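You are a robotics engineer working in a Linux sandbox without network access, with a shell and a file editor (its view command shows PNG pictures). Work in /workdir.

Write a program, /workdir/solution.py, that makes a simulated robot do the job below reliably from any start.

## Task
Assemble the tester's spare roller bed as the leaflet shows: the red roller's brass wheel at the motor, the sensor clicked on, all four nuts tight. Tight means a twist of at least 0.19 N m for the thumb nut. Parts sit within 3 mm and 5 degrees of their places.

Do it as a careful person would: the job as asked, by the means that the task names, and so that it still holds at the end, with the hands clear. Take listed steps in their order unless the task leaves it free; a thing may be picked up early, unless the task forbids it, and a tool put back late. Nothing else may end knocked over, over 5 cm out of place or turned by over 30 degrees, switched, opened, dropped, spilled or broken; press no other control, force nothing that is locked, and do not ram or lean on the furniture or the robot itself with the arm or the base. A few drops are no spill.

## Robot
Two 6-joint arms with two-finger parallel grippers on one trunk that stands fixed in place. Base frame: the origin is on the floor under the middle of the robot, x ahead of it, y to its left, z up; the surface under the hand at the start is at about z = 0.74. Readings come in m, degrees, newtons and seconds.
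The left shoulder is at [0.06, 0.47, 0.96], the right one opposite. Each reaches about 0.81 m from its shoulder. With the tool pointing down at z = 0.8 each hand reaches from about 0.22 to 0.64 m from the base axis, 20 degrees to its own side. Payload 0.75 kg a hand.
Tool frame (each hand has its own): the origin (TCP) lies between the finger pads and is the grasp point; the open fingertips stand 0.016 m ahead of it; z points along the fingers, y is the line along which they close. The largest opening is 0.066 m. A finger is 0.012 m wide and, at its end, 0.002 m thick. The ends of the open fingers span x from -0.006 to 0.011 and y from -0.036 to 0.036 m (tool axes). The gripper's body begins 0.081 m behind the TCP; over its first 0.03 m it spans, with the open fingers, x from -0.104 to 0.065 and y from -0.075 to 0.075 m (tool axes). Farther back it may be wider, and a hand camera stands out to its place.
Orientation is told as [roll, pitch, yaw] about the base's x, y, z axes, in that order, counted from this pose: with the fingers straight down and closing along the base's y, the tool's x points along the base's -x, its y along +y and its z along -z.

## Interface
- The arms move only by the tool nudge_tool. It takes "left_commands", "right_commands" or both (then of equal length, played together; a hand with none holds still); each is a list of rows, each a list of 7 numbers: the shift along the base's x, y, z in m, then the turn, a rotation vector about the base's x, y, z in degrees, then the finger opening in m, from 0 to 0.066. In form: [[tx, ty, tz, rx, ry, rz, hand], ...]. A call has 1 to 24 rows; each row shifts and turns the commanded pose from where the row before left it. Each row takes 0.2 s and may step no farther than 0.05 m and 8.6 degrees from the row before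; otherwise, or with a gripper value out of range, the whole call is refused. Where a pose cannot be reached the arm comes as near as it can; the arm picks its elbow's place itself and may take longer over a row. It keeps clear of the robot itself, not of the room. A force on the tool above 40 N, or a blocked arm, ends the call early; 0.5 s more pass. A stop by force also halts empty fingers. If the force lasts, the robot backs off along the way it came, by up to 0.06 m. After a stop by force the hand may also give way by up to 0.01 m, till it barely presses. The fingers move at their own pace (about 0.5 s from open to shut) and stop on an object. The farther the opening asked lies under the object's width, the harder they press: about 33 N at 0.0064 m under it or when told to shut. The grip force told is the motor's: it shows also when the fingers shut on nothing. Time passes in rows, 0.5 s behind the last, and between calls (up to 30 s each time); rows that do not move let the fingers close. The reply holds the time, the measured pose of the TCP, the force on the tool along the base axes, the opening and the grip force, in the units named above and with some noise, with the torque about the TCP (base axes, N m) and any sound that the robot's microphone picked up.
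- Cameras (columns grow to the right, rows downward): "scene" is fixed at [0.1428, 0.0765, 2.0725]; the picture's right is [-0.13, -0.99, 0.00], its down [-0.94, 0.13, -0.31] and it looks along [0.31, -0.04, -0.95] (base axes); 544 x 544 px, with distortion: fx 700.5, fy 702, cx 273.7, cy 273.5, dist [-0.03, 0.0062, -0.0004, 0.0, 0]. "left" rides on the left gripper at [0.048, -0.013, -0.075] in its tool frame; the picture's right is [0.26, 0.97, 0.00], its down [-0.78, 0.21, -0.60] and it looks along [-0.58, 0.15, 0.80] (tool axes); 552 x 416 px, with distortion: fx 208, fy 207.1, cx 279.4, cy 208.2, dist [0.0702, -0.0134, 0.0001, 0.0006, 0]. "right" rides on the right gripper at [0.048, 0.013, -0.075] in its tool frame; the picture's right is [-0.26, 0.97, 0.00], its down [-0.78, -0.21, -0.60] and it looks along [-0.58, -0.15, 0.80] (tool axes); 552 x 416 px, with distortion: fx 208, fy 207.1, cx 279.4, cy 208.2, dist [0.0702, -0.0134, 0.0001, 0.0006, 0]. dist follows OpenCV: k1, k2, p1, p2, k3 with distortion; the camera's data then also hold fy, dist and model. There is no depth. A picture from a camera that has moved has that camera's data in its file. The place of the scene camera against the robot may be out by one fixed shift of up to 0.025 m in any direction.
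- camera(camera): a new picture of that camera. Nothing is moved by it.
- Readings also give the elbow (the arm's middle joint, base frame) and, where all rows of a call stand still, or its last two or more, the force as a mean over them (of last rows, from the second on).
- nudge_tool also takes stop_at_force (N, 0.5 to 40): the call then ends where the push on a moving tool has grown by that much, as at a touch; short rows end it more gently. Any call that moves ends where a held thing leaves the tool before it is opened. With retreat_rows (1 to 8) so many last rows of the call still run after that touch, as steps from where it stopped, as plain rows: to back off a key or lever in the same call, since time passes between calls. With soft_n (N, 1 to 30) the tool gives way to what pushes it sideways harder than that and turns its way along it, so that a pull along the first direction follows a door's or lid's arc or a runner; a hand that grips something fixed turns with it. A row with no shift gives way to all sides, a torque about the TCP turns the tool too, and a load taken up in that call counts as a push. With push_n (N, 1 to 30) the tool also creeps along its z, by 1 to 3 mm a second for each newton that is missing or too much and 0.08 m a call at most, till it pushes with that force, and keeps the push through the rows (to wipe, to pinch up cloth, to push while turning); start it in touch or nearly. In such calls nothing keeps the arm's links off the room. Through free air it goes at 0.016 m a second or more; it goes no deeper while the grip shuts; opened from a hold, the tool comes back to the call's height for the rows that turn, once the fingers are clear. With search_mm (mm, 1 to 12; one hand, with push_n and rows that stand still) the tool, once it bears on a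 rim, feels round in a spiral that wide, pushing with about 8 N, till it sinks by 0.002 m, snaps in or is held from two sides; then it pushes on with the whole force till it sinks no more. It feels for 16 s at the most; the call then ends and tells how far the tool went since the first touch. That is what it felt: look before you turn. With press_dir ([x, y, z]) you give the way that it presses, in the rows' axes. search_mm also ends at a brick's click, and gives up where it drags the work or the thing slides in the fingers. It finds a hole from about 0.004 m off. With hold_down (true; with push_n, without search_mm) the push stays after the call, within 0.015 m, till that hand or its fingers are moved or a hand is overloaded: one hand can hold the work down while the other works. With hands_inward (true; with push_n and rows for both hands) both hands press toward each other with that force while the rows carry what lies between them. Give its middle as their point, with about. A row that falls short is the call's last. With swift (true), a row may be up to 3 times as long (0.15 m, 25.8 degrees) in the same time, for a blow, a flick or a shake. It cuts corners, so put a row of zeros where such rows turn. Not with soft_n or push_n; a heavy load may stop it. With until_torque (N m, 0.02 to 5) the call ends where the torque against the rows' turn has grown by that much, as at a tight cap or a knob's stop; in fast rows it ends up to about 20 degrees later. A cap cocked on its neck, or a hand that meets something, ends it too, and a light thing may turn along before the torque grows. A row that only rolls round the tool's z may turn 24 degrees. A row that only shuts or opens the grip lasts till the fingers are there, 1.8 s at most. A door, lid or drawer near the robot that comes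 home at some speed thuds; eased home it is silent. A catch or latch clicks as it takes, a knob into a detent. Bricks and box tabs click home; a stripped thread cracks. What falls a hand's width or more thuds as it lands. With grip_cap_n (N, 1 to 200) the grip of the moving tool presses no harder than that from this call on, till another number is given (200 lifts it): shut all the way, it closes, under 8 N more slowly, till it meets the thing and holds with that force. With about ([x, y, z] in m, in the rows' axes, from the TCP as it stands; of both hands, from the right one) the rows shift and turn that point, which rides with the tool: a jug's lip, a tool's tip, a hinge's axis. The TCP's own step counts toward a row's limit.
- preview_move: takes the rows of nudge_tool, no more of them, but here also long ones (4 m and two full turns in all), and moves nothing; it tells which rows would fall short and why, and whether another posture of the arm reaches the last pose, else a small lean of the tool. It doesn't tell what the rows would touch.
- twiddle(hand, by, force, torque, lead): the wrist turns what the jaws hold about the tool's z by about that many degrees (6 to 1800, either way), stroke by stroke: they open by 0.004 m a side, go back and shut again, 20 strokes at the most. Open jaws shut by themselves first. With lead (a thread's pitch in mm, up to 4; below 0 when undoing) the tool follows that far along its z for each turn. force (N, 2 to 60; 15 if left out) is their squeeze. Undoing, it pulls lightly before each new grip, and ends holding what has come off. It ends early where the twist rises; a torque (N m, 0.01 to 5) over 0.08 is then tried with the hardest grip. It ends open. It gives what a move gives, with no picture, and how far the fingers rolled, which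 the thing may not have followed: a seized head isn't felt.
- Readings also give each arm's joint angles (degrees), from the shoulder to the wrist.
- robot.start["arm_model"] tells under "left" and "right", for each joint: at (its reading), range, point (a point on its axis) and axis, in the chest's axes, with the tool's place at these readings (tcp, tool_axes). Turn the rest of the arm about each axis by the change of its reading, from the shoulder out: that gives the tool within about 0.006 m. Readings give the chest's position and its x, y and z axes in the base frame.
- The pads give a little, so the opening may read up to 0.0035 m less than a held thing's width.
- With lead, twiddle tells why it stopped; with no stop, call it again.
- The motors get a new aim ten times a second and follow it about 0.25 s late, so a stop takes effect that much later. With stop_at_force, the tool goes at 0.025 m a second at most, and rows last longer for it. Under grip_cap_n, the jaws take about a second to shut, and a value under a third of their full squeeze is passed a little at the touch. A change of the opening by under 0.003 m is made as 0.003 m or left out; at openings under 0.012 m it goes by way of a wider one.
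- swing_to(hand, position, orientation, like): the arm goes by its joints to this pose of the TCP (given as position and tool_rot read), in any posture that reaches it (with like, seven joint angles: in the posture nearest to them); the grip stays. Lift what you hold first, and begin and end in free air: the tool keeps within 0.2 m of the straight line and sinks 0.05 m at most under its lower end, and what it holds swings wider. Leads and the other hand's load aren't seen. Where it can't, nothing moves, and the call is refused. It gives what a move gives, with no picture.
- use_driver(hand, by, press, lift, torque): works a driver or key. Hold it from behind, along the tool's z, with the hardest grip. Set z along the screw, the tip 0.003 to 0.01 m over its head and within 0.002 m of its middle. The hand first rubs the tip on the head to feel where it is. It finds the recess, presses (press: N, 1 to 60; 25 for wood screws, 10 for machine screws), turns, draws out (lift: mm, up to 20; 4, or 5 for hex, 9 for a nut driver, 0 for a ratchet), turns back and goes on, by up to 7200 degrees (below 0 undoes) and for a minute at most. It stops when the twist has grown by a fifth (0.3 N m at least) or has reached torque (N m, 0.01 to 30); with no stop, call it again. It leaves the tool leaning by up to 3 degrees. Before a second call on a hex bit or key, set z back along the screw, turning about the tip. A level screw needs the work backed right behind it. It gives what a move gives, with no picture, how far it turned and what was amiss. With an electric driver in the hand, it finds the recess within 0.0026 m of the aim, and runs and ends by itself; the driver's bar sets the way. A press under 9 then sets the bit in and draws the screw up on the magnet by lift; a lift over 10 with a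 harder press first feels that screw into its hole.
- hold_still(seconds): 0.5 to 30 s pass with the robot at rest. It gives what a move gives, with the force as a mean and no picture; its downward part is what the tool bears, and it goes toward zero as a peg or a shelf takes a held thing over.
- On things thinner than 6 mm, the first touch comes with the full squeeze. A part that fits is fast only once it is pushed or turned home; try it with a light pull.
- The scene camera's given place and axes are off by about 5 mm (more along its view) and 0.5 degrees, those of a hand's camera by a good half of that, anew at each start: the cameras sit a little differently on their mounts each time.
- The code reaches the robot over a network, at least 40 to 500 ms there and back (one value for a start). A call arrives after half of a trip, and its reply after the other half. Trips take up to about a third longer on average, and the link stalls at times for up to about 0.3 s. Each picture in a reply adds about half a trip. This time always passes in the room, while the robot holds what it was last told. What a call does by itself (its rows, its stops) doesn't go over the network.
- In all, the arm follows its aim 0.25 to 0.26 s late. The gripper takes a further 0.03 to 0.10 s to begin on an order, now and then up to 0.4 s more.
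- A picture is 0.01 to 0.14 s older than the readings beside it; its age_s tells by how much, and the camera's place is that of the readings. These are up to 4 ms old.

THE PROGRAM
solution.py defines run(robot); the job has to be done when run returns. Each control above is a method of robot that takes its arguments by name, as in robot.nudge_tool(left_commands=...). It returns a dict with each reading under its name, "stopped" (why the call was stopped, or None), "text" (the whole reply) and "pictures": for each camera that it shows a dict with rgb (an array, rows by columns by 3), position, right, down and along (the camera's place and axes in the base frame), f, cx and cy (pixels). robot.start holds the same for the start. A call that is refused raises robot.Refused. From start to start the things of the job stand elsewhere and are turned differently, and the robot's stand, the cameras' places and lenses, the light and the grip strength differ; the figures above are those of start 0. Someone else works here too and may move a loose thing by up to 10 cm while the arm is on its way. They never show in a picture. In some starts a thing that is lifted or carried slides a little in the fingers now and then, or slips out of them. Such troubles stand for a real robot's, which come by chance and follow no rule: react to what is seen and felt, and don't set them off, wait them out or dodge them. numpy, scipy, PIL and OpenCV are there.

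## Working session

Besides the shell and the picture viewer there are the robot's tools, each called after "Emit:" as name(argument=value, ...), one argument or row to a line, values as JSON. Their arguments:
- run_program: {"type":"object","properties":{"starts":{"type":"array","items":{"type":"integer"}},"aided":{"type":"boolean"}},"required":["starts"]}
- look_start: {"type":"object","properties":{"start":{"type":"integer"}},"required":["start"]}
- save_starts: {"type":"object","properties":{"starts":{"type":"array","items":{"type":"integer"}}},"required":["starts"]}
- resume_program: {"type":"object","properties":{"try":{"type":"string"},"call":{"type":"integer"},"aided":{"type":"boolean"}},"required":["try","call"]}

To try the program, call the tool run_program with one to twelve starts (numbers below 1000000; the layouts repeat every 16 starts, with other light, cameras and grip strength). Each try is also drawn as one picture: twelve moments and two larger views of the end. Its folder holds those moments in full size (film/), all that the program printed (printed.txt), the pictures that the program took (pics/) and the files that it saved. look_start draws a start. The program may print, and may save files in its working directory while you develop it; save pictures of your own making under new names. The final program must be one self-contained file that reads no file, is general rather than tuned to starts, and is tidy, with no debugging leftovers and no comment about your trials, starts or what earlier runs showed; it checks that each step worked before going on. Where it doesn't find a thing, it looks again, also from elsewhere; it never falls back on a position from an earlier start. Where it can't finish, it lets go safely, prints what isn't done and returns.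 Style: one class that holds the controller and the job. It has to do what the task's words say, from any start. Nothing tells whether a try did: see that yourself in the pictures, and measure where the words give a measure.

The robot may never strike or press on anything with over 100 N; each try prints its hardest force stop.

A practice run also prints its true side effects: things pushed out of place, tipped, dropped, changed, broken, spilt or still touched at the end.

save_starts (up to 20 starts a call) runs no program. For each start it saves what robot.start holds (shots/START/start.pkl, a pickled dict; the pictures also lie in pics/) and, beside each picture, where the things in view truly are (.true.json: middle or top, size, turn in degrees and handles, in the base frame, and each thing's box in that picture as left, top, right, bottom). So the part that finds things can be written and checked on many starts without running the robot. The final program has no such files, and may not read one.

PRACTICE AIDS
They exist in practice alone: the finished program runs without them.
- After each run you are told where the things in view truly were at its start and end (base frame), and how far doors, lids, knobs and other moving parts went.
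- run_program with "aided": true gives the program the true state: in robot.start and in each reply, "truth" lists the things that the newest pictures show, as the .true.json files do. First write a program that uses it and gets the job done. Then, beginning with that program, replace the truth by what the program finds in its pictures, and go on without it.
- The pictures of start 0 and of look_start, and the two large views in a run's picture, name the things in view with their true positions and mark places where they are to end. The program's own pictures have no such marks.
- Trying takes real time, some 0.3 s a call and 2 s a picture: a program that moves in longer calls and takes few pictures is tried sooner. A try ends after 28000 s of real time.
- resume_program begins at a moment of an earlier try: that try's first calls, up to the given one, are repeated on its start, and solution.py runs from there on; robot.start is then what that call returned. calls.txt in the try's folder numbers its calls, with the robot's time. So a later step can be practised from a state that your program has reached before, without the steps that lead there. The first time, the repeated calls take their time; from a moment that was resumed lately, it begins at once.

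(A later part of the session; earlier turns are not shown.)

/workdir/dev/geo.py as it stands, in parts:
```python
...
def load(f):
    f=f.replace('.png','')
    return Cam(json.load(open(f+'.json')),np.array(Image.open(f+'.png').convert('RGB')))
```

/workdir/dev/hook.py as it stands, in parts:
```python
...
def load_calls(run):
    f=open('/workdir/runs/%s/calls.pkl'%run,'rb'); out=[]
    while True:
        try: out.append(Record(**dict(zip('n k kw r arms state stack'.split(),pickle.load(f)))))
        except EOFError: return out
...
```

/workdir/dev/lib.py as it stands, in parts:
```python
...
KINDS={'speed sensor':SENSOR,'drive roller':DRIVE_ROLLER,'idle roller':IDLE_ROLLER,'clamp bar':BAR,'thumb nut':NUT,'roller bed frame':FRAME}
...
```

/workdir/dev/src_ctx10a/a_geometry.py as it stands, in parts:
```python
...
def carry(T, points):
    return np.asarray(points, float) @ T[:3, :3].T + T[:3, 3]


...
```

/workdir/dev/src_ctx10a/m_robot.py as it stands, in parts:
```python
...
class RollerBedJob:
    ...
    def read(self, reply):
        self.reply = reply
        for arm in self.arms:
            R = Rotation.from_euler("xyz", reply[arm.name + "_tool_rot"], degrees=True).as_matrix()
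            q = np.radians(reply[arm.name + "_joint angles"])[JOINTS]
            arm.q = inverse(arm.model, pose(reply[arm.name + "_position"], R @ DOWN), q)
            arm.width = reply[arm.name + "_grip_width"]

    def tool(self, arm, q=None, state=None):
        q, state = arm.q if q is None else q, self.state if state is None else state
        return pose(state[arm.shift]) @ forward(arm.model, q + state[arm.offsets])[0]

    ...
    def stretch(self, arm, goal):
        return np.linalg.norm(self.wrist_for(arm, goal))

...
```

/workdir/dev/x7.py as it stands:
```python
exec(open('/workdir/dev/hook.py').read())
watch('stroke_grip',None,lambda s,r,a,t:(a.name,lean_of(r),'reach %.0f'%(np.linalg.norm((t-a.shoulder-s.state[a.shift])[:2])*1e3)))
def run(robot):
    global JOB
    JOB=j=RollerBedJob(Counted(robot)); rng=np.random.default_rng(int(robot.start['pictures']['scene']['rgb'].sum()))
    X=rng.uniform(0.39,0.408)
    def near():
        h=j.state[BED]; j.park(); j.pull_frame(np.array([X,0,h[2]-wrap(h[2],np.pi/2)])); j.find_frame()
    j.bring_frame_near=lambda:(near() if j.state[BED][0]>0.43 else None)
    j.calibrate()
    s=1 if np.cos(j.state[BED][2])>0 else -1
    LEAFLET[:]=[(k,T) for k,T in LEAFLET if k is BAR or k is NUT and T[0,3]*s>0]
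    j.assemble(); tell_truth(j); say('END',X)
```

Emit:
run_program(
  starts=[113,116,124,97,100,108],
  aided=true,
)

```text
start 113: the program crashed; ended at 129 s after 58 calls; force stops 0; side effects: none; picture: runs/045_start113/film.png
truly, at the start (base frame, m): roller bed frame middle [0.515, -0.01, 0.77], turned -171.0 degrees; drive roller middle [0.529, 0.25, 0.759], turned -77.0 degrees; idle roller middle [0.5, 0.342, 0.759], turned -77.0 degrees; idle roller middle [0.511, 0.295, 0.759], turned -77.0 degrees; idle roller middle [0.533, 0.202, 0.759], turned -77.0 degrees; clamp bar middle [0.53, -0.285, 0.758], turned -90.0 degrees; clamp bar middle [0.58, -0.285, 0.758], turned -90.0 degrees; speed sensor middle [0.455, -0.385, 0.756], turned -90.0 degrees; thumb nut middle [0.465, -0.183, 0.751], turned 90.0 degrees; thumb nut middle [0.443, -0.235, 0.751], turned 90.0 degrees; thumb nut middle [0.465, -0.287, 0.751], turned 90.0 degrees; thumb nut middle [0.392, -0.339, 0.747], turned 19.0 degrees; clamp tray middle [0.51, -0.285, 0.746], turned -90.0 degrees; roller tray middle [0.517, 0.271, 0.748], turned -77.0 degrees
truly, at the end (base frame, m): roller bed frame middle [0.407, -0.024, 0.77], turned 180.0 degrees; drive roller middle [0.529, 0.25, 0.759], turned -77.0 degrees; idle roller middle [0.5, 0.342, 0.759], turned -77.0 degrees; idle roller middle [0.511, 0.295, 0.759], turned -77.0 degrees; idle roller middle [0.533, 0.202, 0.759], turned -77.0 degrees; clamp bar middle [0.53, -0.285, 0.758], turned -90.0 degrees; clamp bar middle [0.58, -0.285, 0.758], turned -90.0 degrees; speed sensor middle [0.455, -0.385, 0.756], turned -90.0 degrees; thumb nut middle [0.465, -0.183, 0.751], turned 90.0 degrees; thumb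 nut middle [0.443, -0.235, 0.751], turned 90.0 degrees; thumb nut middle [0.465, -0.287, 0.751], turned 90.0 degrees; thumb nut middle [0.392, -0.339, 0.747], turned 19.0 degrees; playmat middle [0.486, 0.512, 0.76], its own corners [[0.415, 0.606, 0.745], [0.433, 0.428, 0.746], [0.558, 0.417, 0.778], [0.546, 0.606, 0.745]], 29% lying open; mat tray middle [0.485, 0.515, 0.757], turned -90.0 degrees; roller tray middle [0.517, 0.271, 0.748], turned -77.0 degrees; clamp tray middle [0.51, -0.285, 0.746], turned -90.0 degrees
Traceback (most recent call last):
  File "<string>", line 13, in run
  File "all.py", line 1767, in assemble
    self.persist(self.add_part, done)
    ~~~~~~~~~~~~^^^^^^^^^^^^^^^^^^^^^
  File "all.py", line 1735, in persist
    return step(*arguments)
  File "all.py", line 1756, in add_part
    self.fit_part(kind, seat)
    ~~~~~~~~~~~~~^^^^^^^^^^^^
  File "<string>", line 64, in g
  File "<string>", line 75, in <lambda>
  File "<string>", line 73, in _ck
  File "<string>", line 50, in checkpoint
AttributeError: Can't get local object 'run.<locals>.<lambda>'

start 116: the program crashed; ended at 142 s after 56 calls; force stops 0; side effects: none; picture: runs/045_start116/film.png
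truly, at the start (base frame, m): roller bed frame middle [0.573, 0.027, 0.77], turned 5.0 degrees; drive roller middle [0.568, 0.295, 0.759], turned -87.0 degrees; idle roller middle [0.556, 0.39, 0.759], turned -87.0 degrees; idle roller middle [0.558, 0.342, 0.759], turned -87.0 degrees; idle roller middle [0.562, 0.247, 0.759], turned -87.0 degrees; clamp bar middle [0.522, -0.264, 0.758], turned -89.0 degrees; clamp bar middle [0.625, -0.26, 0.756], turned -112.0 degrees; speed sensor middle [0.348, -0.315, 0.752], turned -136.0 degrees; thumb nut middle [0.465, -0.133, 0.751], turned 90.0 degrees; thumb nut middle [0.443, -0.185, 0.751], turned 90.0 degrees; thumb nut middle [0.451, -0.226, 0.751], turned 167.0 degrees; thumb nut middle [0.353, -0.232, 0.747], turned -62.0 degrees; clamp tray middle [0.51, -0.235, 0.746], turned -90.0 degrees
truly, at the end (base frame, m): roller bed frame middle [0.398, 0.018, 0.77], turned 1.0 degrees; drive roller middle [0.568, 0.295, 0.759], turned -87.0 degrees; idle roller middle [0.556, 0.39, 0.759], turned -87.0 degrees; idle roller middle [0.558, 0.342, 0.759], turned -87.0 degrees; idle roller middle [0.562, 0.247, 0.759], turned -87.0 degrees; clamp bar middle [0.522, -0.264, 0.758], turned -89.0 degrees; clamp bar middle [0.625, -0.26, 0.756], turned -112.0 degrees; speed sensor middle [0.348, -0.315, 0.752], turned -136.0 degrees; thumb nut middle [0.465, -0.133, 0.751], turned 90.0 degrees; thumb nut middle [0.443, -0.185, 0.751], turned 90.0 degrees; thumb nut middle [0.451, -0.226, 0.751], turned 167.0 degrees; thumb nut middle [0.353, -0.232, 0.747], turned -62.0 degrees; playmat middle [0.486, 0.562, 0.76], its own corners [[0.415, 0.656, 0.745], [0.433, 0.478, 0.746], [0.558, 0.467, 0.778], [0.546, 0.656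, 0.745]], 29% lying open; mat tray middle [0.485, 0.565, 0.757], turned -90.0 degrees; roller tray middle [0.559, 0.317, 0.748], turned -87.0 degrees; clamp tray middle [0.51, -0.235, 0.746], turned -90.0 degrees
Traceback (most recent call last):
  File "<string>", line 13, in run
  File "all.py", line 1767, in assemble
    self.persist(self.add_part, done)
    ~~~~~~~~~~~~^^^^^^^^^^^^^^^^^^^^^
  File "all.py", line 1735, in persist
    return step(*arguments)
  File "all.py", line 1756, in add_part
    self.fit_part(kind, seat)
    ~~~~~~~~~~~~~^^^^^^^^^^^^
  File "<string>", line 64, in g
  File "<string>", line 75, in <lambda>
  File "<string>", line 73, in _ck
  File "<string>", line 50, in checkpoint
AttributeError: Can't get local object 'run.<locals>.<lambda>'

start 124: the program crashed; ended at 105 s after 50 calls; force stops 0; side effects: none; picture: runs/045_start124/film.png
truly, at the start (base frame, m): roller bed frame middle [0.537, 0.038, 0.77], turned 10.0 degrees; drive roller middle [0.561, 0.272, 0.759], turned -93.0 degrees; idle roller middle [0.559, 0.368, 0.759], turned -93.0 degrees; idle roller middle [0.556, 0.321, 0.759], turned -93.0 degrees; idle roller middle [0.551, 0.225, 0.759], turned -93.0 degrees; clamp bar middle [0.517, -0.296, 0.758], turned -75.0 degrees; clamp bar middle [0.633, -0.231, 0.746], turned 87.0 degrees; speed sensor middle [0.307, -0.311, 0.752], turned 171.0 degrees; thumb nut middle [0.465, -0.133, 0.751], turned 90.0 degrees; thumb nut middle [0.443, -0.185, 0.751], turned 90.0 degrees; thumb nut middle [0.309, -0.236, 0.747], turned 48.0 degrees; thumb nut middle [0.362, -0.24, 0.747], turned 172.0 degrees; clamp tray middle [0.51, -0.235, 0.746], turned -90.0 degrees; roller tray middle [0.555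, 0.296, 0.748], turned -93.0 degrees
truly, at the end (base frame, m): roller bed frame middle [0.399, 0.016, 0.77], turned 0.0 degrees; drive roller middle [0.561, 0.272, 0.759], turned -93.0 degrees; idle roller middle [0.559, 0.368, 0.759], turned -93.0 degrees; idle roller middle [0.556, 0.321, 0.759], turned -93.0 degrees; idle roller middle [0.551, 0.225, 0.759], turned -93.0 degrees; clamp bar middle [0.517, -0.296, 0.758], turned -75.0 degrees; clamp bar middle [0.633, -0.231, 0.746], turned 87.0 degrees; speed sensor middle [0.307, -0.311, 0.752], turned 171.0 degrees; thumb nut middle [0.465, -0.133, 0.751], turned 90.0 degrees; thumb nut middle [0.443, -0.185, 0.751], turned 90.0 degrees; thumb nut middle [0.309, -0.236, 0.747], turned 48.0 degrees; thumb nut middle [0.362, -0.24, 0.747], turned 172.0 degrees; playmat middle [0.486, 0.562, 0.76], its own corners [[0.415, 0.656, 0.745], [0.433, 0.478, 0.746], [0.558, 0.467, 0.778], [0.546, 0.656, 0.745]], 29% lying open; mat tray middle [0.485, 0.565, 0.757], turned -90.0 degrees; red plug middle [0.295, 0.782, 0.746], turned 0.0 degrees; roller tray middle [0.555, 0.296, 0.748], turned -93.0 degrees
Traceback (most recent call last):
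  File "<string>", line 13, in run
  File "all.py", line 1767, in assemble
    self.persist(self.add_part, done)
    ~~~~~~~~~~~~^^^^^^^^^^^^^^^^^^^^^
  File "all.py", line 1735, in persist
    return step(*arguments)
  File "all.py", line 1756, in add_part
    self.fit_part(kind, seat)
    ~~~~~~~~~~~~~^^^^^^^^^^^^
  File "<string>", line 64, in g
  File "<string>", line 75, in <lambda>
  File "<string>", line 73, in _ck
  File "<string>", line 50, in checkpoint
AttributeError: Can't get local object 'run.<locals>.<lambda>'

start 97: the program crashed; ended at 145 s after 61 calls; force stops 0; side effects: none; picture: runs/045_start97/film.png
truly, at the start (base frame, m): roller bed frame middle [0.515, -0.01, 0.77], turned -171.0 degrees; drive roller middle [0.529, 0.25, 0.759], turned -77.0 degrees; idle roller middle [0.5, 0.342, 0.759], turned -77.0 degrees; idle roller middle [0.511, 0.295, 0.759], turned -77.0 degrees; idle roller middle [0.533, 0.202, 0.759], turned -77.0 degrees; clamp bar middle [0.53, -0.285, 0.758], turned -90.0 degrees; clamp bar middle [0.58, -0.285, 0.758], turned -90.0 degrees; speed sensor middle [0.455, -0.385, 0.756], turned -90.0 degrees; thumb nut middle [0.465, -0.183, 0.751], turned 90.0 degrees; thumb nut middle [0.443, -0.235, 0.751], turned 90.0 degrees; thumb nut middle [0.465, -0.287, 0.751], turned 90.0 degrees; thumb nut middle [0.392, -0.339, 0.747], turned 19.0 degrees; clamp tray middle [0.51, -0.285, 0.746], turned -90.0 degrees; roller tray middle [0.517, 0.271, 0.748], turned -77.0 degrees
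truly, at the end (base frame, m): roller bed frame middle [0.397, -0.023, 0.77], turned -179.0 degrees; drive roller middle [0.529, 0.25, 0.759], turned -77.0 degrees; idle roller middle [0.5, 0.342, 0.759], turned -77.0 degrees; idle roller middle [0.511, 0.295, 0.759], turned -77.0 degrees; idle roller middle [0.533, 0.202, 0.759], turned -77.0 degrees; clamp bar middle [0.53, -0.285, 0.758], turned -90.0 degrees; clamp bar middle [0.58, -0.285, 0.758], turned -90.0 degrees; speed sensor middle [0.455, -0.385, 0.756], turned -90.0 degrees; thumb nut middle [0.465, -0.183, 0.751], turned 90.0 degrees; thumb nut middle [0.443, -0.235, 0.751], turned 90.0 degrees; thumb nut middle [0.465, -0.287, 0.751], turned 90.0 degrees; thumb nut middle [0.392, -0.339, 0.747], turned 19.0 degrees; playmat middle [0.486, 0.512, 0.76], its own corners [[0.415, 0.606, 0.745], [0.433, 0.428, 0.746], [0.558, 0.417, 0.778], [0.546, 0.606, 0.745]], 29% lying open; mat tray middle [0.485, 0.515, 0.757], turned -90.0 degrees; roller tray middle [0.517, 0.271, 0.748], turned -77.0 degrees; clamp tray middle [0.51, -0.285, 0.746], turned -90.0 degrees
Traceback (most recent call last):
  File "<string>", line 13, in run
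  File "all.py", line 1767, in assemble
    self.persist(self.add_part, done)
    ~~~~~~~~~~~~^^^^^^^^^^^^^^^^^^^^^
  File "all.py", line 1735, in persist
    return step(*arguments)
  File "all.py", line 1756, in add_part
    self.fit_part(kind, seat)
    ~~~~~~~~~~~~~^^^^^^^^^^^^
  File "<string>", line 64, in g
  File "<string>", line 75, in <lambda>
  File "<string>", line 73, in _ck
  File "<string>", line 50, in checkpoint
AttributeError: Can't get local object 'run.<locals>.<lambda>'

start 100: the program crashed; ended at 136 s after 56 calls; force stops 0; side effects: none; picture: runs/045_start100/film.png
truly, at the start (base frame, m): roller bed frame middle [0.573, 0.027, 0.77], turned 5.0 degrees; drive roller middle [0.568, 0.295, 0.759], turned -87.0 degrees; idle roller middle [0.556, 0.39, 0.759], turned -87.0 degrees; idle roller middle [0.558, 0.342, 0.759], turned -87.0 degrees; idle roller middle [0.562, 0.247, 0.759], turned -87.0 degrees; clamp bar middle [0.522, -0.264, 0.758], turned -89.0 degrees; clamp bar middle [0.625, -0.26, 0.756], turned -112.0 degrees; speed sensor middle [0.348, -0.315, 0.752], turned -136.0 degrees; thumb nut middle [0.465, -0.133, 0.751], turned 90.0 degrees; thumb nut middle [0.443, -0.185, 0.751], turned 90.0 degrees; thumb nut middle [0.451, -0.226, 0.751], turned 167.0 degrees; thumb nut middle [0.353, -0.232, 0.747], turned -62.0 degrees; clamp tray middle [0.51, -0.235, 0.746], turned -90.0 degrees; roller tray middle [0.559, 0.317, 0.748], turned -87.0 degrees
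truly, at the end (base frame, m): roller bed frame middle [0.394, 0.018, 0.77], turned 0.0 degrees; drive roller middle [0.568, 0.295, 0.759], turned -87.0 degrees; idle roller middle [0.556, 0.39, 0.759], turned -87.0 degrees; idle roller middle [0.558, 0.342, 0.759], turned -87.0 degrees; idle roller middle [0.562, 0.247, 0.759], turned -87.0 degrees; clamp bar middle [0.522, -0.264, 0.758], turned -89.0 degrees; clamp bar middle [0.625, -0.26, 0.756], turned -112.0 degrees; speed sensor middle [0.348, -0.315, 0.752], turned -136.0 degrees; thumb nut middle [0.465, -0.133, 0.751], turned 90.0 degrees; thumb nut middle [0.443, -0.185, 0.751], turned 90.0 degrees; thumb nut middle [0.451, -0.226, 0.751], turned 167.0 degrees; thumb nut middle [0.353, -0.232, 0.747], turned -62.0 degrees; playmat middle [0.486, 0.562, 0.76], its own corners [[0.415, 0.656, 0.745], [0.433, 0.478, 0.746], [0.558, 0.467, 0.778], [0.546, 0.656, 0.745]], 29% lying open; mat tray middle [0.485, 0.565, 0.757], turned -90.0 degrees; roller tray middle [0.559, 0.317, 0.748], turned -87.0 degrees; clamp tray middle [0.51, -0.235, 0.746], turned -90.0 degrees
Traceback (most recent call last):
  File "<string>", line 13, in run
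  File "all.py", line 1767, in assemble
    self.persist(self.add_part, done)
    ~~~~~~~~~~~~^^^^^^^^^^^^^^^^^^^^^
  File "all.py", line 1735, in persist
    return step(*arguments)
  File "all.py", line 1756, in add_part
    self.fit_part(kind, seat)
    ~~~~~~~~~~~~~^^^^^^^^^^^^
  File "<string>", line 64, in g
  File "<string>", line 75, in <lambda>
  File "<string>", line 73, in _ck
  File "<string>", line 50, in checkpoint
AttributeError: Can't get local object 'run.<locals>.<lambda>'

start 108: the program crashed; ended at 110 s after 49 calls; force stops 0; side effects: none; picture: runs/045_start108/film.png
truly, at the start (base frame, m): roller bed frame middle [0.537, 0.038, 0.77], turned 10.0 degrees; drive roller middle [0.561, 0.272, 0.759], turned -93.0 degrees; idle roller middle [0.559, 0.368, 0.759], turned -93.0 degrees; idle roller middle [0.556, 0.321, 0.759], turned -93.0 degrees; idle roller middle [0.551, 0.225, 0.759], turned -93.0 degrees; clamp bar middle [0.517, -0.296, 0.758], turned -75.0 degrees; clamp bar middle [0.633, -0.231, 0.746], turned 87.0 degrees; speed sensor middle [0.307, -0.311, 0.752], turned 171.0 degrees; thumb nut middle [0.465, -0.133, 0.751], turned 90.0 degrees; thumb nut middle [0.443, -0.185, 0.751], turned 90.0 degrees; thumb nut middle [0.309, -0.236, 0.747], turned 48.0 degrees; thumb nut middle [0.362, -0.24, 0.747], turned 172.0 degrees; clamp tray middle [0.51, -0.235, 0.746], turned -90.0 degrees
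truly, at the end (base frame, m): roller bed frame middle [0.406, 0.015, 0.77], turned 0.0 degrees; drive roller middle [0.561, 0.272, 0.759], turned -93.0 degrees; idle roller middle [0.559, 0.368, 0.759], turned -93.0 degrees; idle roller middle [0.556, 0.321, 0.759], turned -93.0 degrees; idle roller middle [0.551, 0.225, 0.759], turned -93.0 degrees; clamp bar middle [0.517, -0.296, 0.758], turned -75.0 degrees; clamp bar middle [0.633, -0.231, 0.746], turned 87.0 degrees; speed sensor middle [0.307, -0.311, 0.752], turned 171.0 degrees; thumb nut middle [0.465, -0.133, 0.751], turned 90.0 degrees; thumb nut middle [0.443, -0.185, 0.751], turned 90.0 degrees; thumb nut middle [0.309, -0.236, 0.747], turned 48.0 degrees; thumb nut middle [0.362, -0.24, 0.747], turned 172.0 degrees; playmat middle [0.486, 0.562, 0.76], its own corners [[0.415, 0.656, 0.745], [0.433, 0.478, 0.746], [0.558, 0.467, 0.778], [0.546, 0.656, 0.745]], 29% lying open; mat tray middle [0.485, 0.565, 0.757], turned -90.0 degrees; roller tray middle [0.555, 0.296, 0.748], turned -93.0 degrees; clamp tray middle [0.51, -0.235, 0.746], turned -90.0 degrees
Traceback (most recent call last):
  File "<string>", line 13, in run
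  File "all.py", line 1767, in assemble
    self.persist(self.add_part, done)
    ~~~~~~~~~~~~^^^^^^^^^^^^^^^^^^^^^
  File "all.py", line 1735, in persist
    return step(*arguments)
  File "all.py", line 1756, in add_part
    self.fit_part(kind, seat)
    ~~~~~~~~~~~~~^^^^^^^^^^^^
  File "<string>", line 64, in g
  File "<string>", line 75, in <lambda>
  File "<string>", line 73, in _ck
  File "<string>", line 50, in checkpoint
AttributeError: Can't get local object 'run.<locals>.<lambda>'
```

```bash
cd /workdir; sed -i 's/    j.bring_frame_near=lambda:(near() if j.state\[BED\]\[0\]>0.43 else None)/    RollerBedJob.bring_frame_near=lambda s:(near() if j.state[BED][0]>0.43 else None)/' dev/x7.py; grep bring dev/x7.py
```

```text
    RollerBedJob.bring_frame_near=lambda s:(near() if j.state[BED][0]>0.43 else None)
```

Emit:
run_program(
  starts=[113,116,124,108],
  aided=true,
)

```text
start 113: the program ran to its end; ended at 697 s after 346 calls; force stops 2, the hardest at 40 N; side effects: none; picture: runs/046_start113/film.png
truly, at the start (base frame, m): roller bed frame middle [0.515, -0.01, 0.77], turned -171.0 degrees; drive roller middle [0.529, 0.25, 0.759], turned -77.0 degrees; idle roller middle [0.5, 0.342, 0.759], turned -77.0 degrees; idle roller middle [0.511, 0.295, 0.759], turned -77.0 degrees; idle roller middle [0.533, 0.202, 0.759], turned -77.0 degrees; clamp bar middle [0.53, -0.285, 0.758], turned -90.0 degrees; clamp bar middle [0.58, -0.285, 0.758], turned -90.0 degrees; speed sensor middle [0.455, -0.385, 0.756], turned -90.0 degrees; thumb nut middle [0.465, -0.183, 0.751], turned 90.0 degrees; thumb nut middle [0.443, -0.235, 0.751], turned 90.0 degrees; thumb nut middle [0.465, -0.287, 0.751], turned 90.0 degrees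; thumb nut middle [0.392, -0.339, 0.747], turned 19.0 degrees; clamp tray middle [0.51, -0.285, 0.746], turned -90.0 degrees; roller tray middle [0.517, 0.271, 0.748], turned -77.0 degrees
truly, at the end (base frame, m): roller bed frame middle [0.41, -0.03, 0.77], turned 176.0 degrees; drive roller middle [0.529, 0.25, 0.759], turned -77.0 degrees; idle roller middle [0.5, 0.342, 0.759], turned -77.0 degrees; idle roller middle [0.511, 0.295, 0.759], turned -77.0 degrees; idle roller middle [0.533, 0.202, 0.759], turned -77.0 degrees; clamp bar middle [0.407, -0.072, 0.786], turned 176.0 degrees; clamp bar middle [0.415, 0.049, 0.786], turned 176.0 degrees; speed sensor middle [0.455, -0.385, 0.756], turned -90.0 degrees; thumb nut middle [0.465, -0.183, 0.751], turned 90.0 degrees; thumb nut middle [0.443, -0.235, 0.751], turned 90.0 degrees; thumb nut middle [0.514, 0.042, 0.8], turned -60.0 degrees; thumb nut middle [0.392, -0.339, 0.747], turned 19.0 degrees; playmat middle [0.486, 0.512, 0.76], its own corners [[0.415, 0.606, 0.745], [0.433, 0.428, 0.746], [0.558, 0.417, 0.778], [0.546, 0.606, 0.745]], 29% lying open; mat tray middle [0.485, 0.515, 0.757], turned -90.0 degrees; roller tray middle [0.517, 0.271, 0.748], turned -77.0 degrees; clamp tray middle [0.51, -0.285, 0.746], turned -90.0 degrees
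Stopped: the nut is out of reach. Not done: thumb nut, thumb nut

start 116: the program ran to its end; ended at 899 s after 396 calls; force stops 0; side effects: none; picture: runs/046_start116/film.png
truly, at the start (base frame, m): roller bed frame middle [0.573, 0.027, 0.77], turned 5.0 degrees; drive roller middle [0.568, 0.295, 0.759], turned -87.0 degrees; idle roller middle [0.556, 0.39, 0.759], turned -87.0 degrees; idle roller middle [0.558, 0.342, 0.759], turned -87.0 degrees; idle roller middle [0.562, 0.247, 0.759], turned -87.0 degrees; clamp bar middle [0.522, -0.264, 0.758], turned -89.0 degrees; clamp bar middle [0.625, -0.26, 0.756], turned -112.0 degrees; speed sensor middle [0.348, -0.315, 0.752], turned -136.0 degrees; thumb nut middle [0.465, -0.133, 0.751], turned 90.0 degrees; thumb nut middle [0.443, -0.185, 0.751], turned 90.0 degrees; thumb nut middle [0.451, -0.226, 0.751], turned 167.0 degrees; thumb nut middle [0.353, -0.232, 0.747], turned -62.0 degrees; clamp tray middle [0.51, -0.235, 0.746], turned -90.0 degrees
truly, at the end (base frame, m): roller bed frame middle [0.398, 0.017, 0.77], turned 0.0 degrees; drive roller middle [0.568, 0.295, 0.759], turned -87.0 degrees; idle roller middle [0.556, 0.39, 0.759], turned -87.0 degrees; idle roller middle [0.558, 0.342, 0.759], turned -87.0 degrees; idle roller middle [0.562, 0.247, 0.759], turned -87.0 degrees; clamp bar middle [0.399, 0.061, 0.786], turned -180.0 degrees; clamp bar middle [0.398, -0.062, 0.786], turned 180.0 degrees; speed sensor middle [0.348, -0.315, 0.752], turned -136.0 degrees; thumb nut middle [0.465, -0.133, 0.751], turned 90.0 degrees; thumb nut middle [0.443, -0.185, 0.751], turned 90.0 degrees; thumb nut middle [0.496, 0.06, 0.799], turned -118.0 degrees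; thumb nut middle [0.496, -0.062, 0.799], turned -30.0 degrees; playmat middle [0.486, 0.562, 0.76], its own corners [[0.415, 0.656, 0.745], [0.433, 0.478, 0.746], [0.558, 0.467, 0.778], [0.546, 0.656, 0.745]], 29% lying open; mat tray middle [0.485, 0.565, 0.757], turned -90.0 degrees; roller tray middle [0.559, 0.317, 0.748], turned -87.0 degrees; clamp tray middle [0.51, -0.235, 0.746], turned -90.0 degrees
The roller bed is assembled.

start 124: the program ran to its end; ended at 762 s after 398 calls; force stops 1, the hardest at 40 N; side effects: none; picture: runs/046_start124/film.png
truly, at the start (base frame, m): roller bed frame middle [0.537, 0.038, 0.77], turned 10.0 degrees; drive roller middle [0.561, 0.272, 0.759], turned -93.0 degrees; idle roller middle [0.559, 0.368, 0.759], turned -93.0 degrees; idle roller middle [0.556, 0.321, 0.759], turned -93.0 degrees; idle roller middle [0.551, 0.225, 0.759], turned -93.0 degrees; clamp bar middle [0.517, -0.296, 0.758], turned -75.0 degrees; clamp bar middle [0.633, -0.231, 0.746], turned 87.0 degrees; speed sensor middle [0.307, -0.311, 0.752], turned 171.0 degrees; thumb nut middle [0.465, -0.133, 0.751], turned 90.0 degrees; thumb nut middle [0.443, -0.185, 0.751], turned 90.0 degrees; thumb nut middle [0.309, -0.236, 0.747], turned 48.0 degrees; thumb nut middle [0.362, -0.24, 0.747], turned 172.0 degrees; clamp tray middle [0.51, -0.235, 0.746], turned -90.0 degrees; roller tray middle [0.555, 0.296, 0.748], turned -93.0 degrees
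truly, at the end (base frame, m): roller bed frame middle [0.399, 0.016, 0.77], turned 0.0 degrees; drive roller middle [0.561, 0.272, 0.759], turned -93.0 degrees; idle roller middle [0.559, 0.368, 0.759], turned -93.0 degrees; idle roller middle [0.556, 0.321, 0.759], turned -93.0 degrees; idle roller middle [0.551, 0.225, 0.759], turned -93.0 degrees; clamp bar middle [0.399, 0.06, 0.786], turned 180.0 degrees; clamp bar middle [0.398, -0.064, 0.786], turned 0.0 degrees; speed sensor middle [0.307, -0.311, 0.752], turned 171.0 degrees; thumb nut middle [0.496, -0.064, 0.799], turned 134.0 degrees; thumb nut middle [0.497, 0.058, 0.799], turned -163.0 degrees; thumb nut middle [0.309, -0.236, 0.747], turned 48.0 degrees; thumb nut middle [0.362, -0.24, 0.747], turned 172.0 degrees; playmat middle [0.486, 0.562, 0.76], its own corners [[0.415, 0.656, 0.745], [0.433, 0.478, 0.746], [0.558, 0.467, 0.778], [0.546, 0.656, 0.745]], 29% lying open; mat tray middle [0.485, 0.565, 0.757], turned -90.0 degrees; red plug middle [0.295, 0.782, 0.746], turned 0.0 degrees; roller tray middle [0.555, 0.296, 0.748], turned -93.0 degrees
The roller bed is assembled.

start 108: the program ran to its end; ended at 805 s after 391 calls; force stops 0; side effects: none; picture: runs/046_start108/film.png
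truly, at the start (base frame, m): roller bed frame middle [0.537, 0.038, 0.77], turned 10.0 degrees; drive roller middle [0.561, 0.272, 0.759], turned -93.0 degrees; idle roller middle [0.559, 0.368, 0.759], turned -93.0 degrees; idle roller middle [0.556, 0.321, 0.759], turned -93.0 degrees; idle roller middle [0.551, 0.225, 0.759], turned -93.0 degrees; clamp bar middle [0.517, -0.296, 0.758], turned -75.0 degrees; clamp bar middle [0.633, -0.231, 0.746], turned 87.0 degrees; speed sensor middle [0.307, -0.311, 0.752], turned 171.0 degrees; thumb nut middle [0.465, -0.133, 0.751], turned 90.0 degrees; thumb nut middle [0.443, -0.185, 0.751], turned 90.0 degrees; thumb nut middle [0.309, -0.236, 0.747], turned 48.0 degrees; thumb nut middle [0.362, -0.24, 0.747], turned 172.0 degrees; clamp tray middle [0.51, -0.235, 0.746], turned -90.0 degrees
truly, at the end (base frame, m): roller bed frame middle [0.407, 0.016, 0.77], turned 0.0 degrees; drive roller middle [0.561, 0.272, 0.759], turned -93.0 degrees; idle roller middle [0.559, 0.368, 0.759], turned -93.0 degrees; idle roller middle [0.556, 0.321, 0.759], turned -93.0 degrees; idle roller middle [0.551, 0.225, 0.759], turned -93.0 degrees; clamp bar middle [0.408, 0.058, 0.786], turned 180.0 degrees; clamp bar middle [0.408, -0.064, 0.786], turned 0.0 degrees; speed sensor middle [0.307, -0.311, 0.752], turned 171.0 degrees; thumb nut middle [0.465, -0.133, 0.751], turned 90.0 degrees; thumb nut middle [0.443, -0.185, 0.751], turned 90.0 degrees; thumb nut middle [0.505, -0.063, 0.799], turned 83.0 degrees; thumb nut middle [0.505, 0.059, 0.799], turned 156.0 degrees; playmat middle [0.486, 0.562, 0.76], its own corners [[0.415, 0.656, 0.745], [0.433, 0.478, 0.746], [0.558, 0.467, 0.778], [0.546, 0.656, 0.745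]], 29% lying open; mat tray middle [0.485, 0.565, 0.757], turned -90.0 degrees; roller tray middle [0.555, 0.296, 0.748], turned -93.0 degrees; clamp tray middle [0.51, -0.235, 0.746], turned -90.0 degrees
The roller bed is assembled.
```

```bash
cd /workdir; for s in 113 116 124 108; do echo == $s; grep -E "stroke_grip|screw_down|SETBACK|STOPPED|wring" runs/046_start$s/log.txt | cut -c1-190 | head -30; done
```

```text
== 113
144 screw_down ==== t287
144   stroke_grip -> left lean 3 roll -1 yaw 107 reach 600
201 STOPPED stopped in row 10 (left hand): the force on the tool passed its limit at 40 N (the readings are from after the ['add_part', 'screw_down', 'roll', 'send']
205 STOPPED stopped in row 8 (left hand): the force on the tool passed its limit at 40 N (the readings are from after the  ['take_nut', 'settle', 'move', 'send']
207 SETBACK in move : stopped in row 8 (left hand): the force on the tool passed its limit at 40 N (the readings are from after the stop); the commanded pose is now the measured one
216 screw_down ==== t421
216 SETBACK in stroke_grip : the nut is out of reach
224 screw_down ==== t436
224 SETBACK in stroke_grip : the nut is out of reach
253 screw_down ==== t503
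253 SETBACK in stroke_grip : the nut is out of reach
261 screw_down ==== t518
261 SETBACK in stroke_grip : the nut is out of reach
269 screw_down ==== t533
269 SETBACK in stroke_grip : the nut is out of reach
298 screw_down ==== t601
298 SETBACK in stroke_grip : the nut is out of reach
306 screw_down ==== t615
306 SETBACK in stroke_grip : the nut is out of reach
314 screw_down ==== t629
314 SETBACK in stroke_grip : the nut is out of reach
343 screw_down ==== t694
343 SETBACK in stroke_grip : the nut is out of reach
== 116
139 screw_down ==== t345
139   stroke_grip -> right lean 2 roll -1 yaw -167 reach 594
223   wring_nut -> 0.33 0.0231
241   wring_nut -> 0.33 0.0239
257   wring_nut -> 0.5 0.0221
259   screw_down -> turned 2083
283 screw_down ==== t658
283   stroke_grip -> left lean 3 roll -1 yaw 107 reach 600
358   wring_nut -> 0.33 0.0239
375   wring_nut -> 0.35 0.0237
389   wring_nut -> 0.39 0.0234
391   screw_down -> turned 1995
== 124
88 STOPPED stopped in row 5 (right hand): the force on the tool passed its limit at 40 N (the readings are from after the ['fetch', 'make_room', 'slide', 'send']
173 screw_down ==== t362
173   stroke_grip -> right lean 2 roll -1 yaw -167 reach 597
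256   wring_nut -> 0.26 0.0232
265   wring_nut -> 0.42 0.0243
267   screw_down -> turned 2095
278 SETBACK in pick : the thumb nut wasn't gripped
308 screw_down ==== t604
308   stroke_grip -> left lean 1 roll -0 yaw 107 reach 595
392   wring_nut -> 0.37 0.0232
394   screw_down -> turned 2121
== 108
176 screw_down ==== t380
176 SETBACK in stroke_grip : the nut is out of reach
181 screw_down ==== t386
181 SETBACK in stroke_grip : the nut is out of reach
185 screw_down ==== t390
185 SETBACK in stroke_grip : the nut is out of reach
209 screw_down ==== t446
209   stroke_grip -> right lean 4 roll -2 yaw -167 reach 605
283   wring_nut -> 0.43 0.0238
285   screw_down -> turned 2065
309 screw_down ==== t650
309   stroke_grip -> left lean 3 roll -1 yaw 108 reach 601
385   wring_nut -> 0.39 0.0235
387   screw_down -> turned 2042
```

```bash
cd /tmp/w; cat > /workdir/dev/t74.py <<'EOF'
exec(open('/workdir/dev/hook.py').read())
for c in load_calls(sys.argv[1]):
    if int(sys.argv[2])<=c.n<=int(sys.argv[3]) and c.k!='camera':
        a=sys.argv[4]; r=c.r
        print(c.n,c.stack[-3:-1],np.array(r[a+'_position'])*1e3,'F',r[a+'_force'],'Tz',r[a+'_ft_torque'][2],'w',r[a+'_grip_width'],'q',np.array(r[a+'_joint angles'])[[3,6]],(r['stopped'] or '')[:30])
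EOF
python3 /workdir/dev/t74.py 046_start113 178 208 left; echo; python3 /workdir/dev/t74.py 046_start116 340 362 left
```

```text
178 ['settle', 'move'] [502.4  53.2 824. ] F [-14.1, 12.4, -0.2] Tz 0.01 w 0.0371 q [ 32.4 148.2] 
179 ['settle', 'move'] [502.2  53.8 818.3] F [-7.1, 6.1, -2.1] Tz 0.05 w 0.0371 q [ 33.2 148. ] 
180 ['screw_down', 'take_nut'] [501.4  53.  818.2] F [12.9, -10.4, 2.1] Tz -0.04 w 0.0248 q [ 33.  148.1] 
181 ['take_nut', 'press'] [501.3  53.  818.2] F [16.6, -14.8, 2.7] Tz -0.07 w 0.0248 q [ 33.8 148.1] 
182 ['run_nut', 'roll'] [500.7  54.2 816.9] F [-17.5, 16.5, -0.7] Tz 0.09 w 0.0231 q [  33.3 -151.8] 
183 ['add_part', 'screw_down'] [501.6  53.6 819.9] F [-10.6, 9.5, -2.3] Tz 0.05 w 0.0371 q [  32.8 -152. ] 
184 ['screw_down', 'roll'] [501.5  53.5 817.5] F [-10.2, 9.1, -1.8] Tz -0.01 w 0.0371 q [ 33.2 149.6] 
186 ['screw_down', 'take_nut'] [502.1  51.6 817.9] F [16.3, -16.1, 1.3] Tz 0.01 w 0.0234 q [ 33.  149.7] 
187 ['take_nut', 'press'] [502.2  51.5 817.8] F [15.7, -14.3, 2.6] Tz -0.04 w 0.0234 q [ 32.9 149.8] 
188 ['run_nut', 'roll'] [502.9  53.9 816.7] F [2.1, -2.3, 0.4] Tz 0.06 w 0.0231 q [  33.4 -150.2] 
189 ['add_part', 'screw_down'] [503.4  53.3 818.9] F [-10.6, 9.8, -1.3] Tz 0.08 w 0.0371 q [  33.1 -150.3] 
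190 ['screw_down', 'roll'] [502.5  51.4 818.4] F [1.5, -1.4, 0.0] Tz -0.04 w 0.0371 q [ 33.1 149.4] 
192 ['settle', 'move'] [503.1  52.  819.8] F [-12.2, 11.0, -0.7] Tz -0.01 w 0.0371 q [ 32.5 148. ] 
193 ['settle', 'move'] [501.2  53.6 811.8] F [0.8, -1.1, -1.9] Tz -0.01 w 0.0371 q [ 33.7 148. ] 
194 ['settle', 'move'] [503.5  52.2 820.7] F [-4.4, 4.1, -0.8] Tz 0.01 w 0.0371 q [ 32.3 148.4] 
195 ['settle', 'move'] [502.8  52.3 820.4] F [-3.6, 3.6, 0.6] Tz -0.05 w 0.0371 q [ 32.4 147.9] 
196 ['settle', 'move'] [501.6  53.5 811.3] F [5.9, -5.7, -2.3] Tz 0.01 w 0.0371 q [ 33.7 148.2] 
197 ['screw_down', 'take_nut'] [501.4  53.4 811.4] F [4.9, -3.2, -0.5] Tz 0.0 w 0.0248 q [ 33.7 148.2] 
198 ['take_nut', 'press'] [501.6  53.3 811.3] F [16.4, -15.2, 3.1] Tz -0.02 w 0.0248 q [ 34.  148.2] 
199 ['run_nut', 'roll'] [502.2  54.1 811.8] F [-15.7, 13.7, -0.9] Tz -0.01 w 0.0231 q [  33.5 -151.6] 
200 ['add_part', 'screw_down'] [502.6  53.7 811.8] F [13.7, -12.2, -0.3] Tz -0.01 w 0.0371 q [  33.2 -151.9] 
201 ['screw_down', 'roll'] [501.5  71.4 807.2] F [9.4, -8.4, 2.7] Tz -0.07 w 0.0371 q [33.8  8.7] stopped in row 10 (left hand):
202 ['roll', 'send'] [501.4  71.5 807.1] F [4.0, -4.4, -1.8] Tz -0.04 w 0.0371 q [33.9  8.6] 
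203 ['roll', 'send'] [501.4  71.5 807.2] F [3.8, -3.1, -2.6] Tz -0.04 w 0.0371 q [33.9  8.6] 
205 ['settle', 'move'] [490.9  69.8 809. ] F [3.8, -3.4, -0.6] Tz -0.03 w 0.0371 q [31.9 38.8] stopped in row 8 (left hand): 
206 ['move', 'send'] [490.4  70.5 811.1] F [-11.1, 9.2, -1.9] Tz 0.01 w 0.0339 q [31.7 38.8] 
207 ['move', 'send'] [491.   69.6 809.5] F [12.7, -12.3, -0.3] Tz -0.01 w 0.0339 q [31.8 39. ] 
208 ['persist', 'recover'] [490.9  69.6 809.5] F [11.9, -11.1, -0.2] Tz 0.0 w 0.0339 q [31.8 39. ] 

340 ['run_nut', 'roll'] [497.   64.6 813.9] F [-1.7, 1.4, -0.1] Tz -0.18 w 0.0231 q [ 35.3 -46.3] stopped in row 7 (left hand): 
341 ['roll', 'send'] [497.1  64.6 813.8] F [8.8, -8.1, 2.9] Tz -0.01 w 0.0231 q [ 35.3 -46. ] 
342 ['roll', 'send'] [497.1  64.6 813.8] F [8.5, -7.2, 1.8] Tz -0.01 w 0.0231 q [ 35.3 -46. ] 
343 ['add_part', 'screw_down'] [497.5  64.  813.7] F [11.0, -9.6, -1.2] Tz 0.03 w 0.0372 q [ 35.4 -46. ] 
344 ['screw_down', 'roll'] [498.1  64.6 815.9] F [0.3, 0.4, 0.0] Tz -0.04 w 0.0372 q [ 34.9 150. ] 
346 ['settle', 'move'] [498.8  65.  815. ] F [-8.8, 9.0, -0.4] Tz 0.04 w 0.0372 q [ 34.7 150. ] 
347 ['settle', 'move'] [499.7  64.2 815.2] F [-0.4, 1.2, -0.9] Tz 0.01 w 0.0372 q [ 34.7 150. ] 
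348 ['settle', 'move'] [497.1  63.2 812.5] F [0.9, -1.7, 0.5] Tz -0.03 w 0.0372 q [ 35.2 150.2] 
349 ['screw_down', 'take_nut'] [497.1  63.2 812.5] F [-5.6, 5.7, -0.9] Tz -0.03 w 0.0247 q [ 35.2 150.2] 
350 ['take_nut', 'press'] [497.1  63.2 812.5] F [-5.3, 4.9, -0.2] Tz -0.06 w 0.0247 q [ 35.2 150.2] 
351 ['wring_nut', 'roll'] [497.2  62.8 812.5] F [14.2, -12.0, 3.8] Tz 0.0 w 0.0242 q [ 35. 147.] 
352 ['wring_nut', 'roll'] [497.   63.2 812.4] F [-7.9, 7.0, -0.4] Tz 0.03 w 0.0239 q [ 35.5 142.7] 
353 ['wring_nut', 'roll'] [496.9  63.7 812.4] F [7.2, -6.8, 1.7] Tz 0.07 w 0.0234 q [ 35.2 138.8] 
354 ['wring_nut', 'roll'] [497.   63.4 812.2] F [14.2, -12.8, 2.8] Tz 0.12 w 0.0231 q [ 35.7 135.6] 
355 ['wring_nut', 'roll'] [497.1  63.3 812.3] F [2.0, -1.7, 2.0] Tz 0.26 w 0.0231 q [ 35.1 132.4] 
356 ['wring_nut', 'roll'] [497.   62.9 812.4] F [-15.1, 12.1, -0.3] Tz 0.3 w 0.0234 q [ 35.5 128.8] 
357 ['wring_nut', 'roll'] [496.7  62.8 812.4] F [10.8, -10.6, 1.4] Tz 0.29 w 0.0237 q [ 34.7 124.7] 
358 ['wring_nut', 'roll'] [496.5  62.1 812.7] F [-15.7, 12.8, -1.0] Tz 0.33 w 0.0239 q [ 34.8 120.4] 
359 ['add_part', 'screw_down'] [496.5  62.1 812.8] F [-7.3, 6.5, -1.2] Tz -0.01 w 0.0369 q [ 34.7 120.2] 
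360 ['screw_down', 'roll'] [496.6  62.4 810.8] F [12.5, -10.8, -0.8] Tz 0.0 w 0.0369 q [ 35.1 149.8] 
362 ['settle', 'move'] [495.9  63.3 812. ] F [2.7, -1.9, -1.1] Tz -0.03 w 0.0369 q [ 34.9 150.5] 
```

```bash
cd /workdir; grep -n "NUT_HEIGHT.*=\|BAR_HEIGHT.*=" src/b_models.py; grep -A14 "^def nut_shape" src/b_models.py; grep -H STOPPED runs/0{37,40,41,42,43}_*/log.txt | sed 's/runs.//; s/.log.txt//; s/stopped in row//; s/; the commanded pose is now the measured one//; s/(the readings.*\[/[/' | cut -c1-200
```

```text
87:SENSOR_HEIGHT, BAR_HEIGHT, NUT_HEIGHT, THREAD_PITCH = 23.3, 11.6, 15, 1.25
def nut_shape():
    """Origin in the middle of the top; the narrow collar is underneath."""
    shape = new_shape(2)
    add_rod(shape, (0, 0, -10), (0, 0, 0), 12.6)
    add_rod(shape, (0, 0, -NUT_HEIGHT), (0, 0, -10), 8)
    for z in (0, -NUT_HEIGHT):
        add_circle(shape, (0, 0, z), 4.15)
    return finished(shape)


def finger_shape(opening):
    """Both fingers in the tool's frame."""
    tip, heel = (9.1, 0.4, 17), (-0.7, 0, 15.8)
    bend, root, back = (-10.4, 2.7, -10.8), (-22.8, 6.1, -45.3), (18.2, 23.6, -31.5)
    apex, kink, corner = (2.5, 2.05, -1.5), (9.8, 5.4, -37), (-16.9, 7.3, -55.6)
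037_start21:36 STOPPED  8 (right hand): the held thing left the tool ['persist', 'bring_frame_near', 'pull_frame', 'send']
037_start21:141 STOPPED  6 (left hand): the held thing left the tool ['fit_part', 'pick', 'move', 'send']
037_start22:118 STOPPED  8 (left hand): the held thing left the tool ['fit_part', 'travel', 'move', 'send']
037_start28:224 STOPPED  4 (right hand): the force on the tool passed its limit at 40 N ['set_down', 'travel', 'move', 'send']
037_start28:251 STOPPED  5 (right hand): the force on the tool passed its limit at 40 N ['set_down', 'travel', 'move', 'send']
037_start30:39 STOPPED  10 (left hand): the held thing left the tool ['persist', 'bring_frame_near', 'pull_frame', 'send']
040_start69:40 STOPPED  4 (right hand): the held thing left the tool ['persist', 'bring_frame_near', 'pull_frame', 'send']
040_start79:314 STOPPED  6 (right hand): the held thing left the tool ['fetch', 'pick', 'move', 'send']
040_start79:514 STOPPED  5 (right hand): the held thing left the tool ['fit_part', 'travel', 'move', 'send']
041_start37:49 STOPPED  1 (right hand): the held thing left the tool ['persist', 'bring_frame_near', 'pull_frame', 'send']
041_start37:146 STOPPED  6 (left hand): the held thing left the tool ['fetch', 'pick', 'move', 'send']
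041_start37:285 STOPPED  5 (right hand): the held thing left the tool ['fetch', 'pick', 'move', 'send']
041_start37:306 STOPPED  6 (right hand): the held thing left the tool ['fetch', 'pick', 'move', 'send']
041_start73:304 STOPPED  8 (right hand): the force on the tool passed its limit at 40 N ['fetch', 'make_room', 'slide', 'send']
041_start77:458 STOPPED  4 (right hand): the held thing left the tool ['start_nut', 'holds_fast', 'move', 'send']
041_start77:500 STOPPED  6 (right hand): the force on the tool passed its limit at 50 N ['start_nut', 'lower', 'move', 'send']
041_start77:539 STOPPED  8 (right hand): the force on the tool passed its limit at 40 N ['start_nut', 'lower', 'move', 'send']
041_start77:609 STOPPED  6 (right hand): the force on the tool passed its limit at 41 N ['start_nut', 'lower', 'move', 'send']
041_start77:655 STOPPED  5 (right hand): the force on the tool passed its limit at 46 N ['start_nut', 'lower', 'move', 'send']
041_start77:699 STOPPED  5 (left hand): the force on the tool passed its limit at 45 N ['start_nut', 'lower', 'move', 'send']
041_start77:757 STOPPED  4 (left hand): the force on the tool passed its limit at 47 N ['approaches', 'settle', 'move', 'send']
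041_start77:796 STOPPED  6 (left hand): the force on the tool passed its limit at 44 N ['start_nut', 'lower', 'move', 'send']
041_start77:834 STOPPED  5 (left hand): the force on the tool passed its limit at 47 N ['start_nut', 'lower', 'move', 'send']
041_start77:891 STOPPED  4 (left hand): the force on the tool passed its limit at 40 N ['approaches', 'settle', 'move', 'send']
041_start79:97 STOPPED  6 (left hand): the held thing left the tool ['fetch', 'pick', 'move', 'send']
041_start82:91 STOPPED  6 (left hand): the held thing left the tool ['fetch', 'pick', 'move', 'send']
041_start82:186 STOPPED  7 (left hand): the held thing left the tool ['fit_part', 'travel', 'move', 'send']
041_start86:84 STOPPED  6 (left hand): the held thing left the tool ['fetch', 'pick', 'move', 'send']
041_start86:297 STOPPED  6 (right hand): the held thing left the tool ['fetch', 'pick', 'move', 'send']
041_start88:90 STOPPED  6 (left hand): the held thing left the tool ['fetch', 'pick', 'move', 'send']
041_start88:319 STOPPED  6 (right hand): the held thing left the tool ['fetch', 'pick', 'move', 'send']
042_start100:42 STOPPED  4 (left hand): the arm was blocked ['persist', 'bring_frame_near', 'pull_frame', 'send']
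042_start101:42 STOPPED  4 (right hand): the held thing left the tool ['persist', 'bring_frame_near', 'pull_frame', 'send']
042_start101:96 STOPPED  6 (left hand): the held thing left the tool ['fetch', 'pick', 'move', 'send']
042_start103:531 STOPPED  5 (right hand): the force on the tool passed its limit at 40 N ['fetch', 'pick', 'move', 'send']
042_start95:43 STOPPED  4 (right hand): the arm was blocked ['persist', 'bring_frame_near', 'pull_frame', 'send']
042_start97:291 STOPPED  4 (left hand): the force on the tool passed its limit at 58 N ['fetch', 'pick', 'move', 'send']
042_start97:416 STOPPED  4 (left hand): the force on the tool passed its limit at 57 N ['fetch', 'pick', 'move', 'send']
042_start99:298 STOPPED  6 (right hand): the held thing left the tool ['fetch', 'pick', 'move', 'send']
043_start111:48 STOPPED  4 (right hand): the arm was blocked ['persist', 'bring_frame_near', 'pull_frame', 'send']
043_start116:47 STOPPED  4 (left hand): the arm was blocked ['persist', 'bring_frame_near', 'pull_frame', 'send']
043_start119:344 STOPPED  6 (right hand): the held thing left the tool ['fetch', 'pick', 'move', 'send']
043_start122:733 STOPPED  4 (left hand): the force on the tool passed its limit at 40 N ['take_nut', 'settle', 'move', 'send']
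```

```bash
cd /tmp/w; python3 /workdir/dev/t74.py 043_start122 722 735 left; cat > /workdir/dev/t75.py <<'EOF'
exec(open('/workdir/dev/hook.py').read())
class Un2(pickle.Unpickler):
    def persistent_load(s,n): return KINDS[n]
# height of fingertips over the bar top at each back roll (by the state), and settle effort
out=[]
for d in sorted(sum([glob.glob('/workdir/runs/%s_start*'%r) for r in sys.argv[1:]],[])):
    run=d[14:]; L=open(d+'/log.txt').read().splitlines()
    ck=[l.split()[0] for l in L if 'fit_part ====' in l][0]
    j=RollerBedJob.__new__(RollerBedJob); vars(j).update(Un2(open(d+'/ck_%s.pkl'%ck,'rb')).load()[0])
    for c in load_calls(run):
        if c.k=='nudge_tool' and c.stack[-3:-1]==['screw_down','roll']:
            a=j.left if 'left_commands' in c.kw else j.right
            j.state=c.state; j.read(c.r); T=j.tool(a)
            out.append(((carry(T,(0,0,0.016))[2]-PLATE_TOP)*1e3-RAIL_TOP-BAR_HEIGHT,j.stretch(a,T)*1e3,run,c.n))
z=np.array([o[:2] for o in out])
for lo,hi in ((0,520),(520,560),(560,575),(575,585),(585,620)):
    m=(z[:,1]>=lo)&(z[:,1]<hi)
    if m.any(): print(lo,hi,m.sum(),np.percentile(z[m,0],[0,1,5,25,50]))
print([(round(o[0],1),round(o[1]),o[2],o[3]) for o in sorted(out)[:8]])
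EOF
python3 /workdir/dev/t75.py 042 043 046
```

```text
723 ['settle', 'move'] [452.1  32.  821.8] F [-6.3, 6.8, 1.1] Tz 0.0 w 0.0371 q [ 32.9 151.2] 
724 ['settle', 'move'] [451.4  33.  812. ] F [14.1, -15.0, -1.8] Tz -0.02 w 0.0371 q [ 32.8 151.3] 
725 ['settle', 'move'] [452.4  32.9 819.7] F [-4.3, 5.2, -1.1] Tz 0.02 w 0.0371 q [ 32.7 151.1] 
726 ['settle', 'move'] [451.   32.  819.7] F [-6.1, 4.7, -1.8] Tz 0.01 w 0.0371 q [ 32.5 151.2] 
727 ['screw_down', 'take_nut'] [451.1  34.2 814.5] F [-4.2, 5.0, 0.1] Tz 0.01 w 0.0245 q [ 33.6 151.2] 
728 ['take_nut', 'press'] [451.2  34.1 814.4] F [8.2, -9.8, 1.4] Tz -0.03 w 0.0245 q [ 33.6 151.2] 
729 ['run_nut', 'roll'] [450.1  33.1 813.7] F [2.7, -4.0, 0.6] Tz 0.01 w 0.0245 q [  33.3 -148.1] 
730 ['add_part', 'screw_down'] [450.5  32.8 813.5] F [11.6, -12.7, -0.4] Tz 0.04 w 0.0364 q [  33.3 -148.5] 
731 ['screw_down', 'roll'] [457.9  51.7 809.2] F [-12.7, 19.7, 0.3] Tz -0.44 w 0.0374 q [ 34.2 147.5] 
733 ['settle', 'move'] [458.2  51.1 808.5] F [9.2, -9.4, 0.1] Tz 0.0 w 0.0364 q [ 33.6 148.2] stopped in row 4 (left hand): 
734 ['move', 'send'] [458.8  50.3 808.4] F [12.1, -11.4, 3.0] Tz -0.02 w 0.0367 q [ 33.6 148.1] 
735 ['move', 'send'] [458.8  50.3 808.3] F [12.4, -10.8, 2.3] Tz -0.08 w 0.0367 q [ 33.7 148. ] 
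0 520 284 [2.82 3.78 4.59 6.17 8.42]
520 560 23 [3.02 3.05 3.34 7.08 8.7 ]
560 575 24 [2.94 3.07 3.55 5.21 6.77]
575 585 35 [0.15 1.03 2.82 5.7  8.73]
585 620 62 [-2.91 -2.56  2.25  4.48  7.98]
[(np.float64(-2.9), 593, '043_start122', 731), (np.float64(-2.3), 593, '046_start113', 201), (np.float64(0.1), 580, '043_start116', 678), (np.float64(1.5), 596, '046_start124', 369), (np.float64(2.2), 592, '046_start108', 362), (np.float64(2.4), 598, '043_start122', 759), (np.float64(2.4), 593, '046_start116', 360), (np.float64(2.5), 594, '046_start116', 243)]
```

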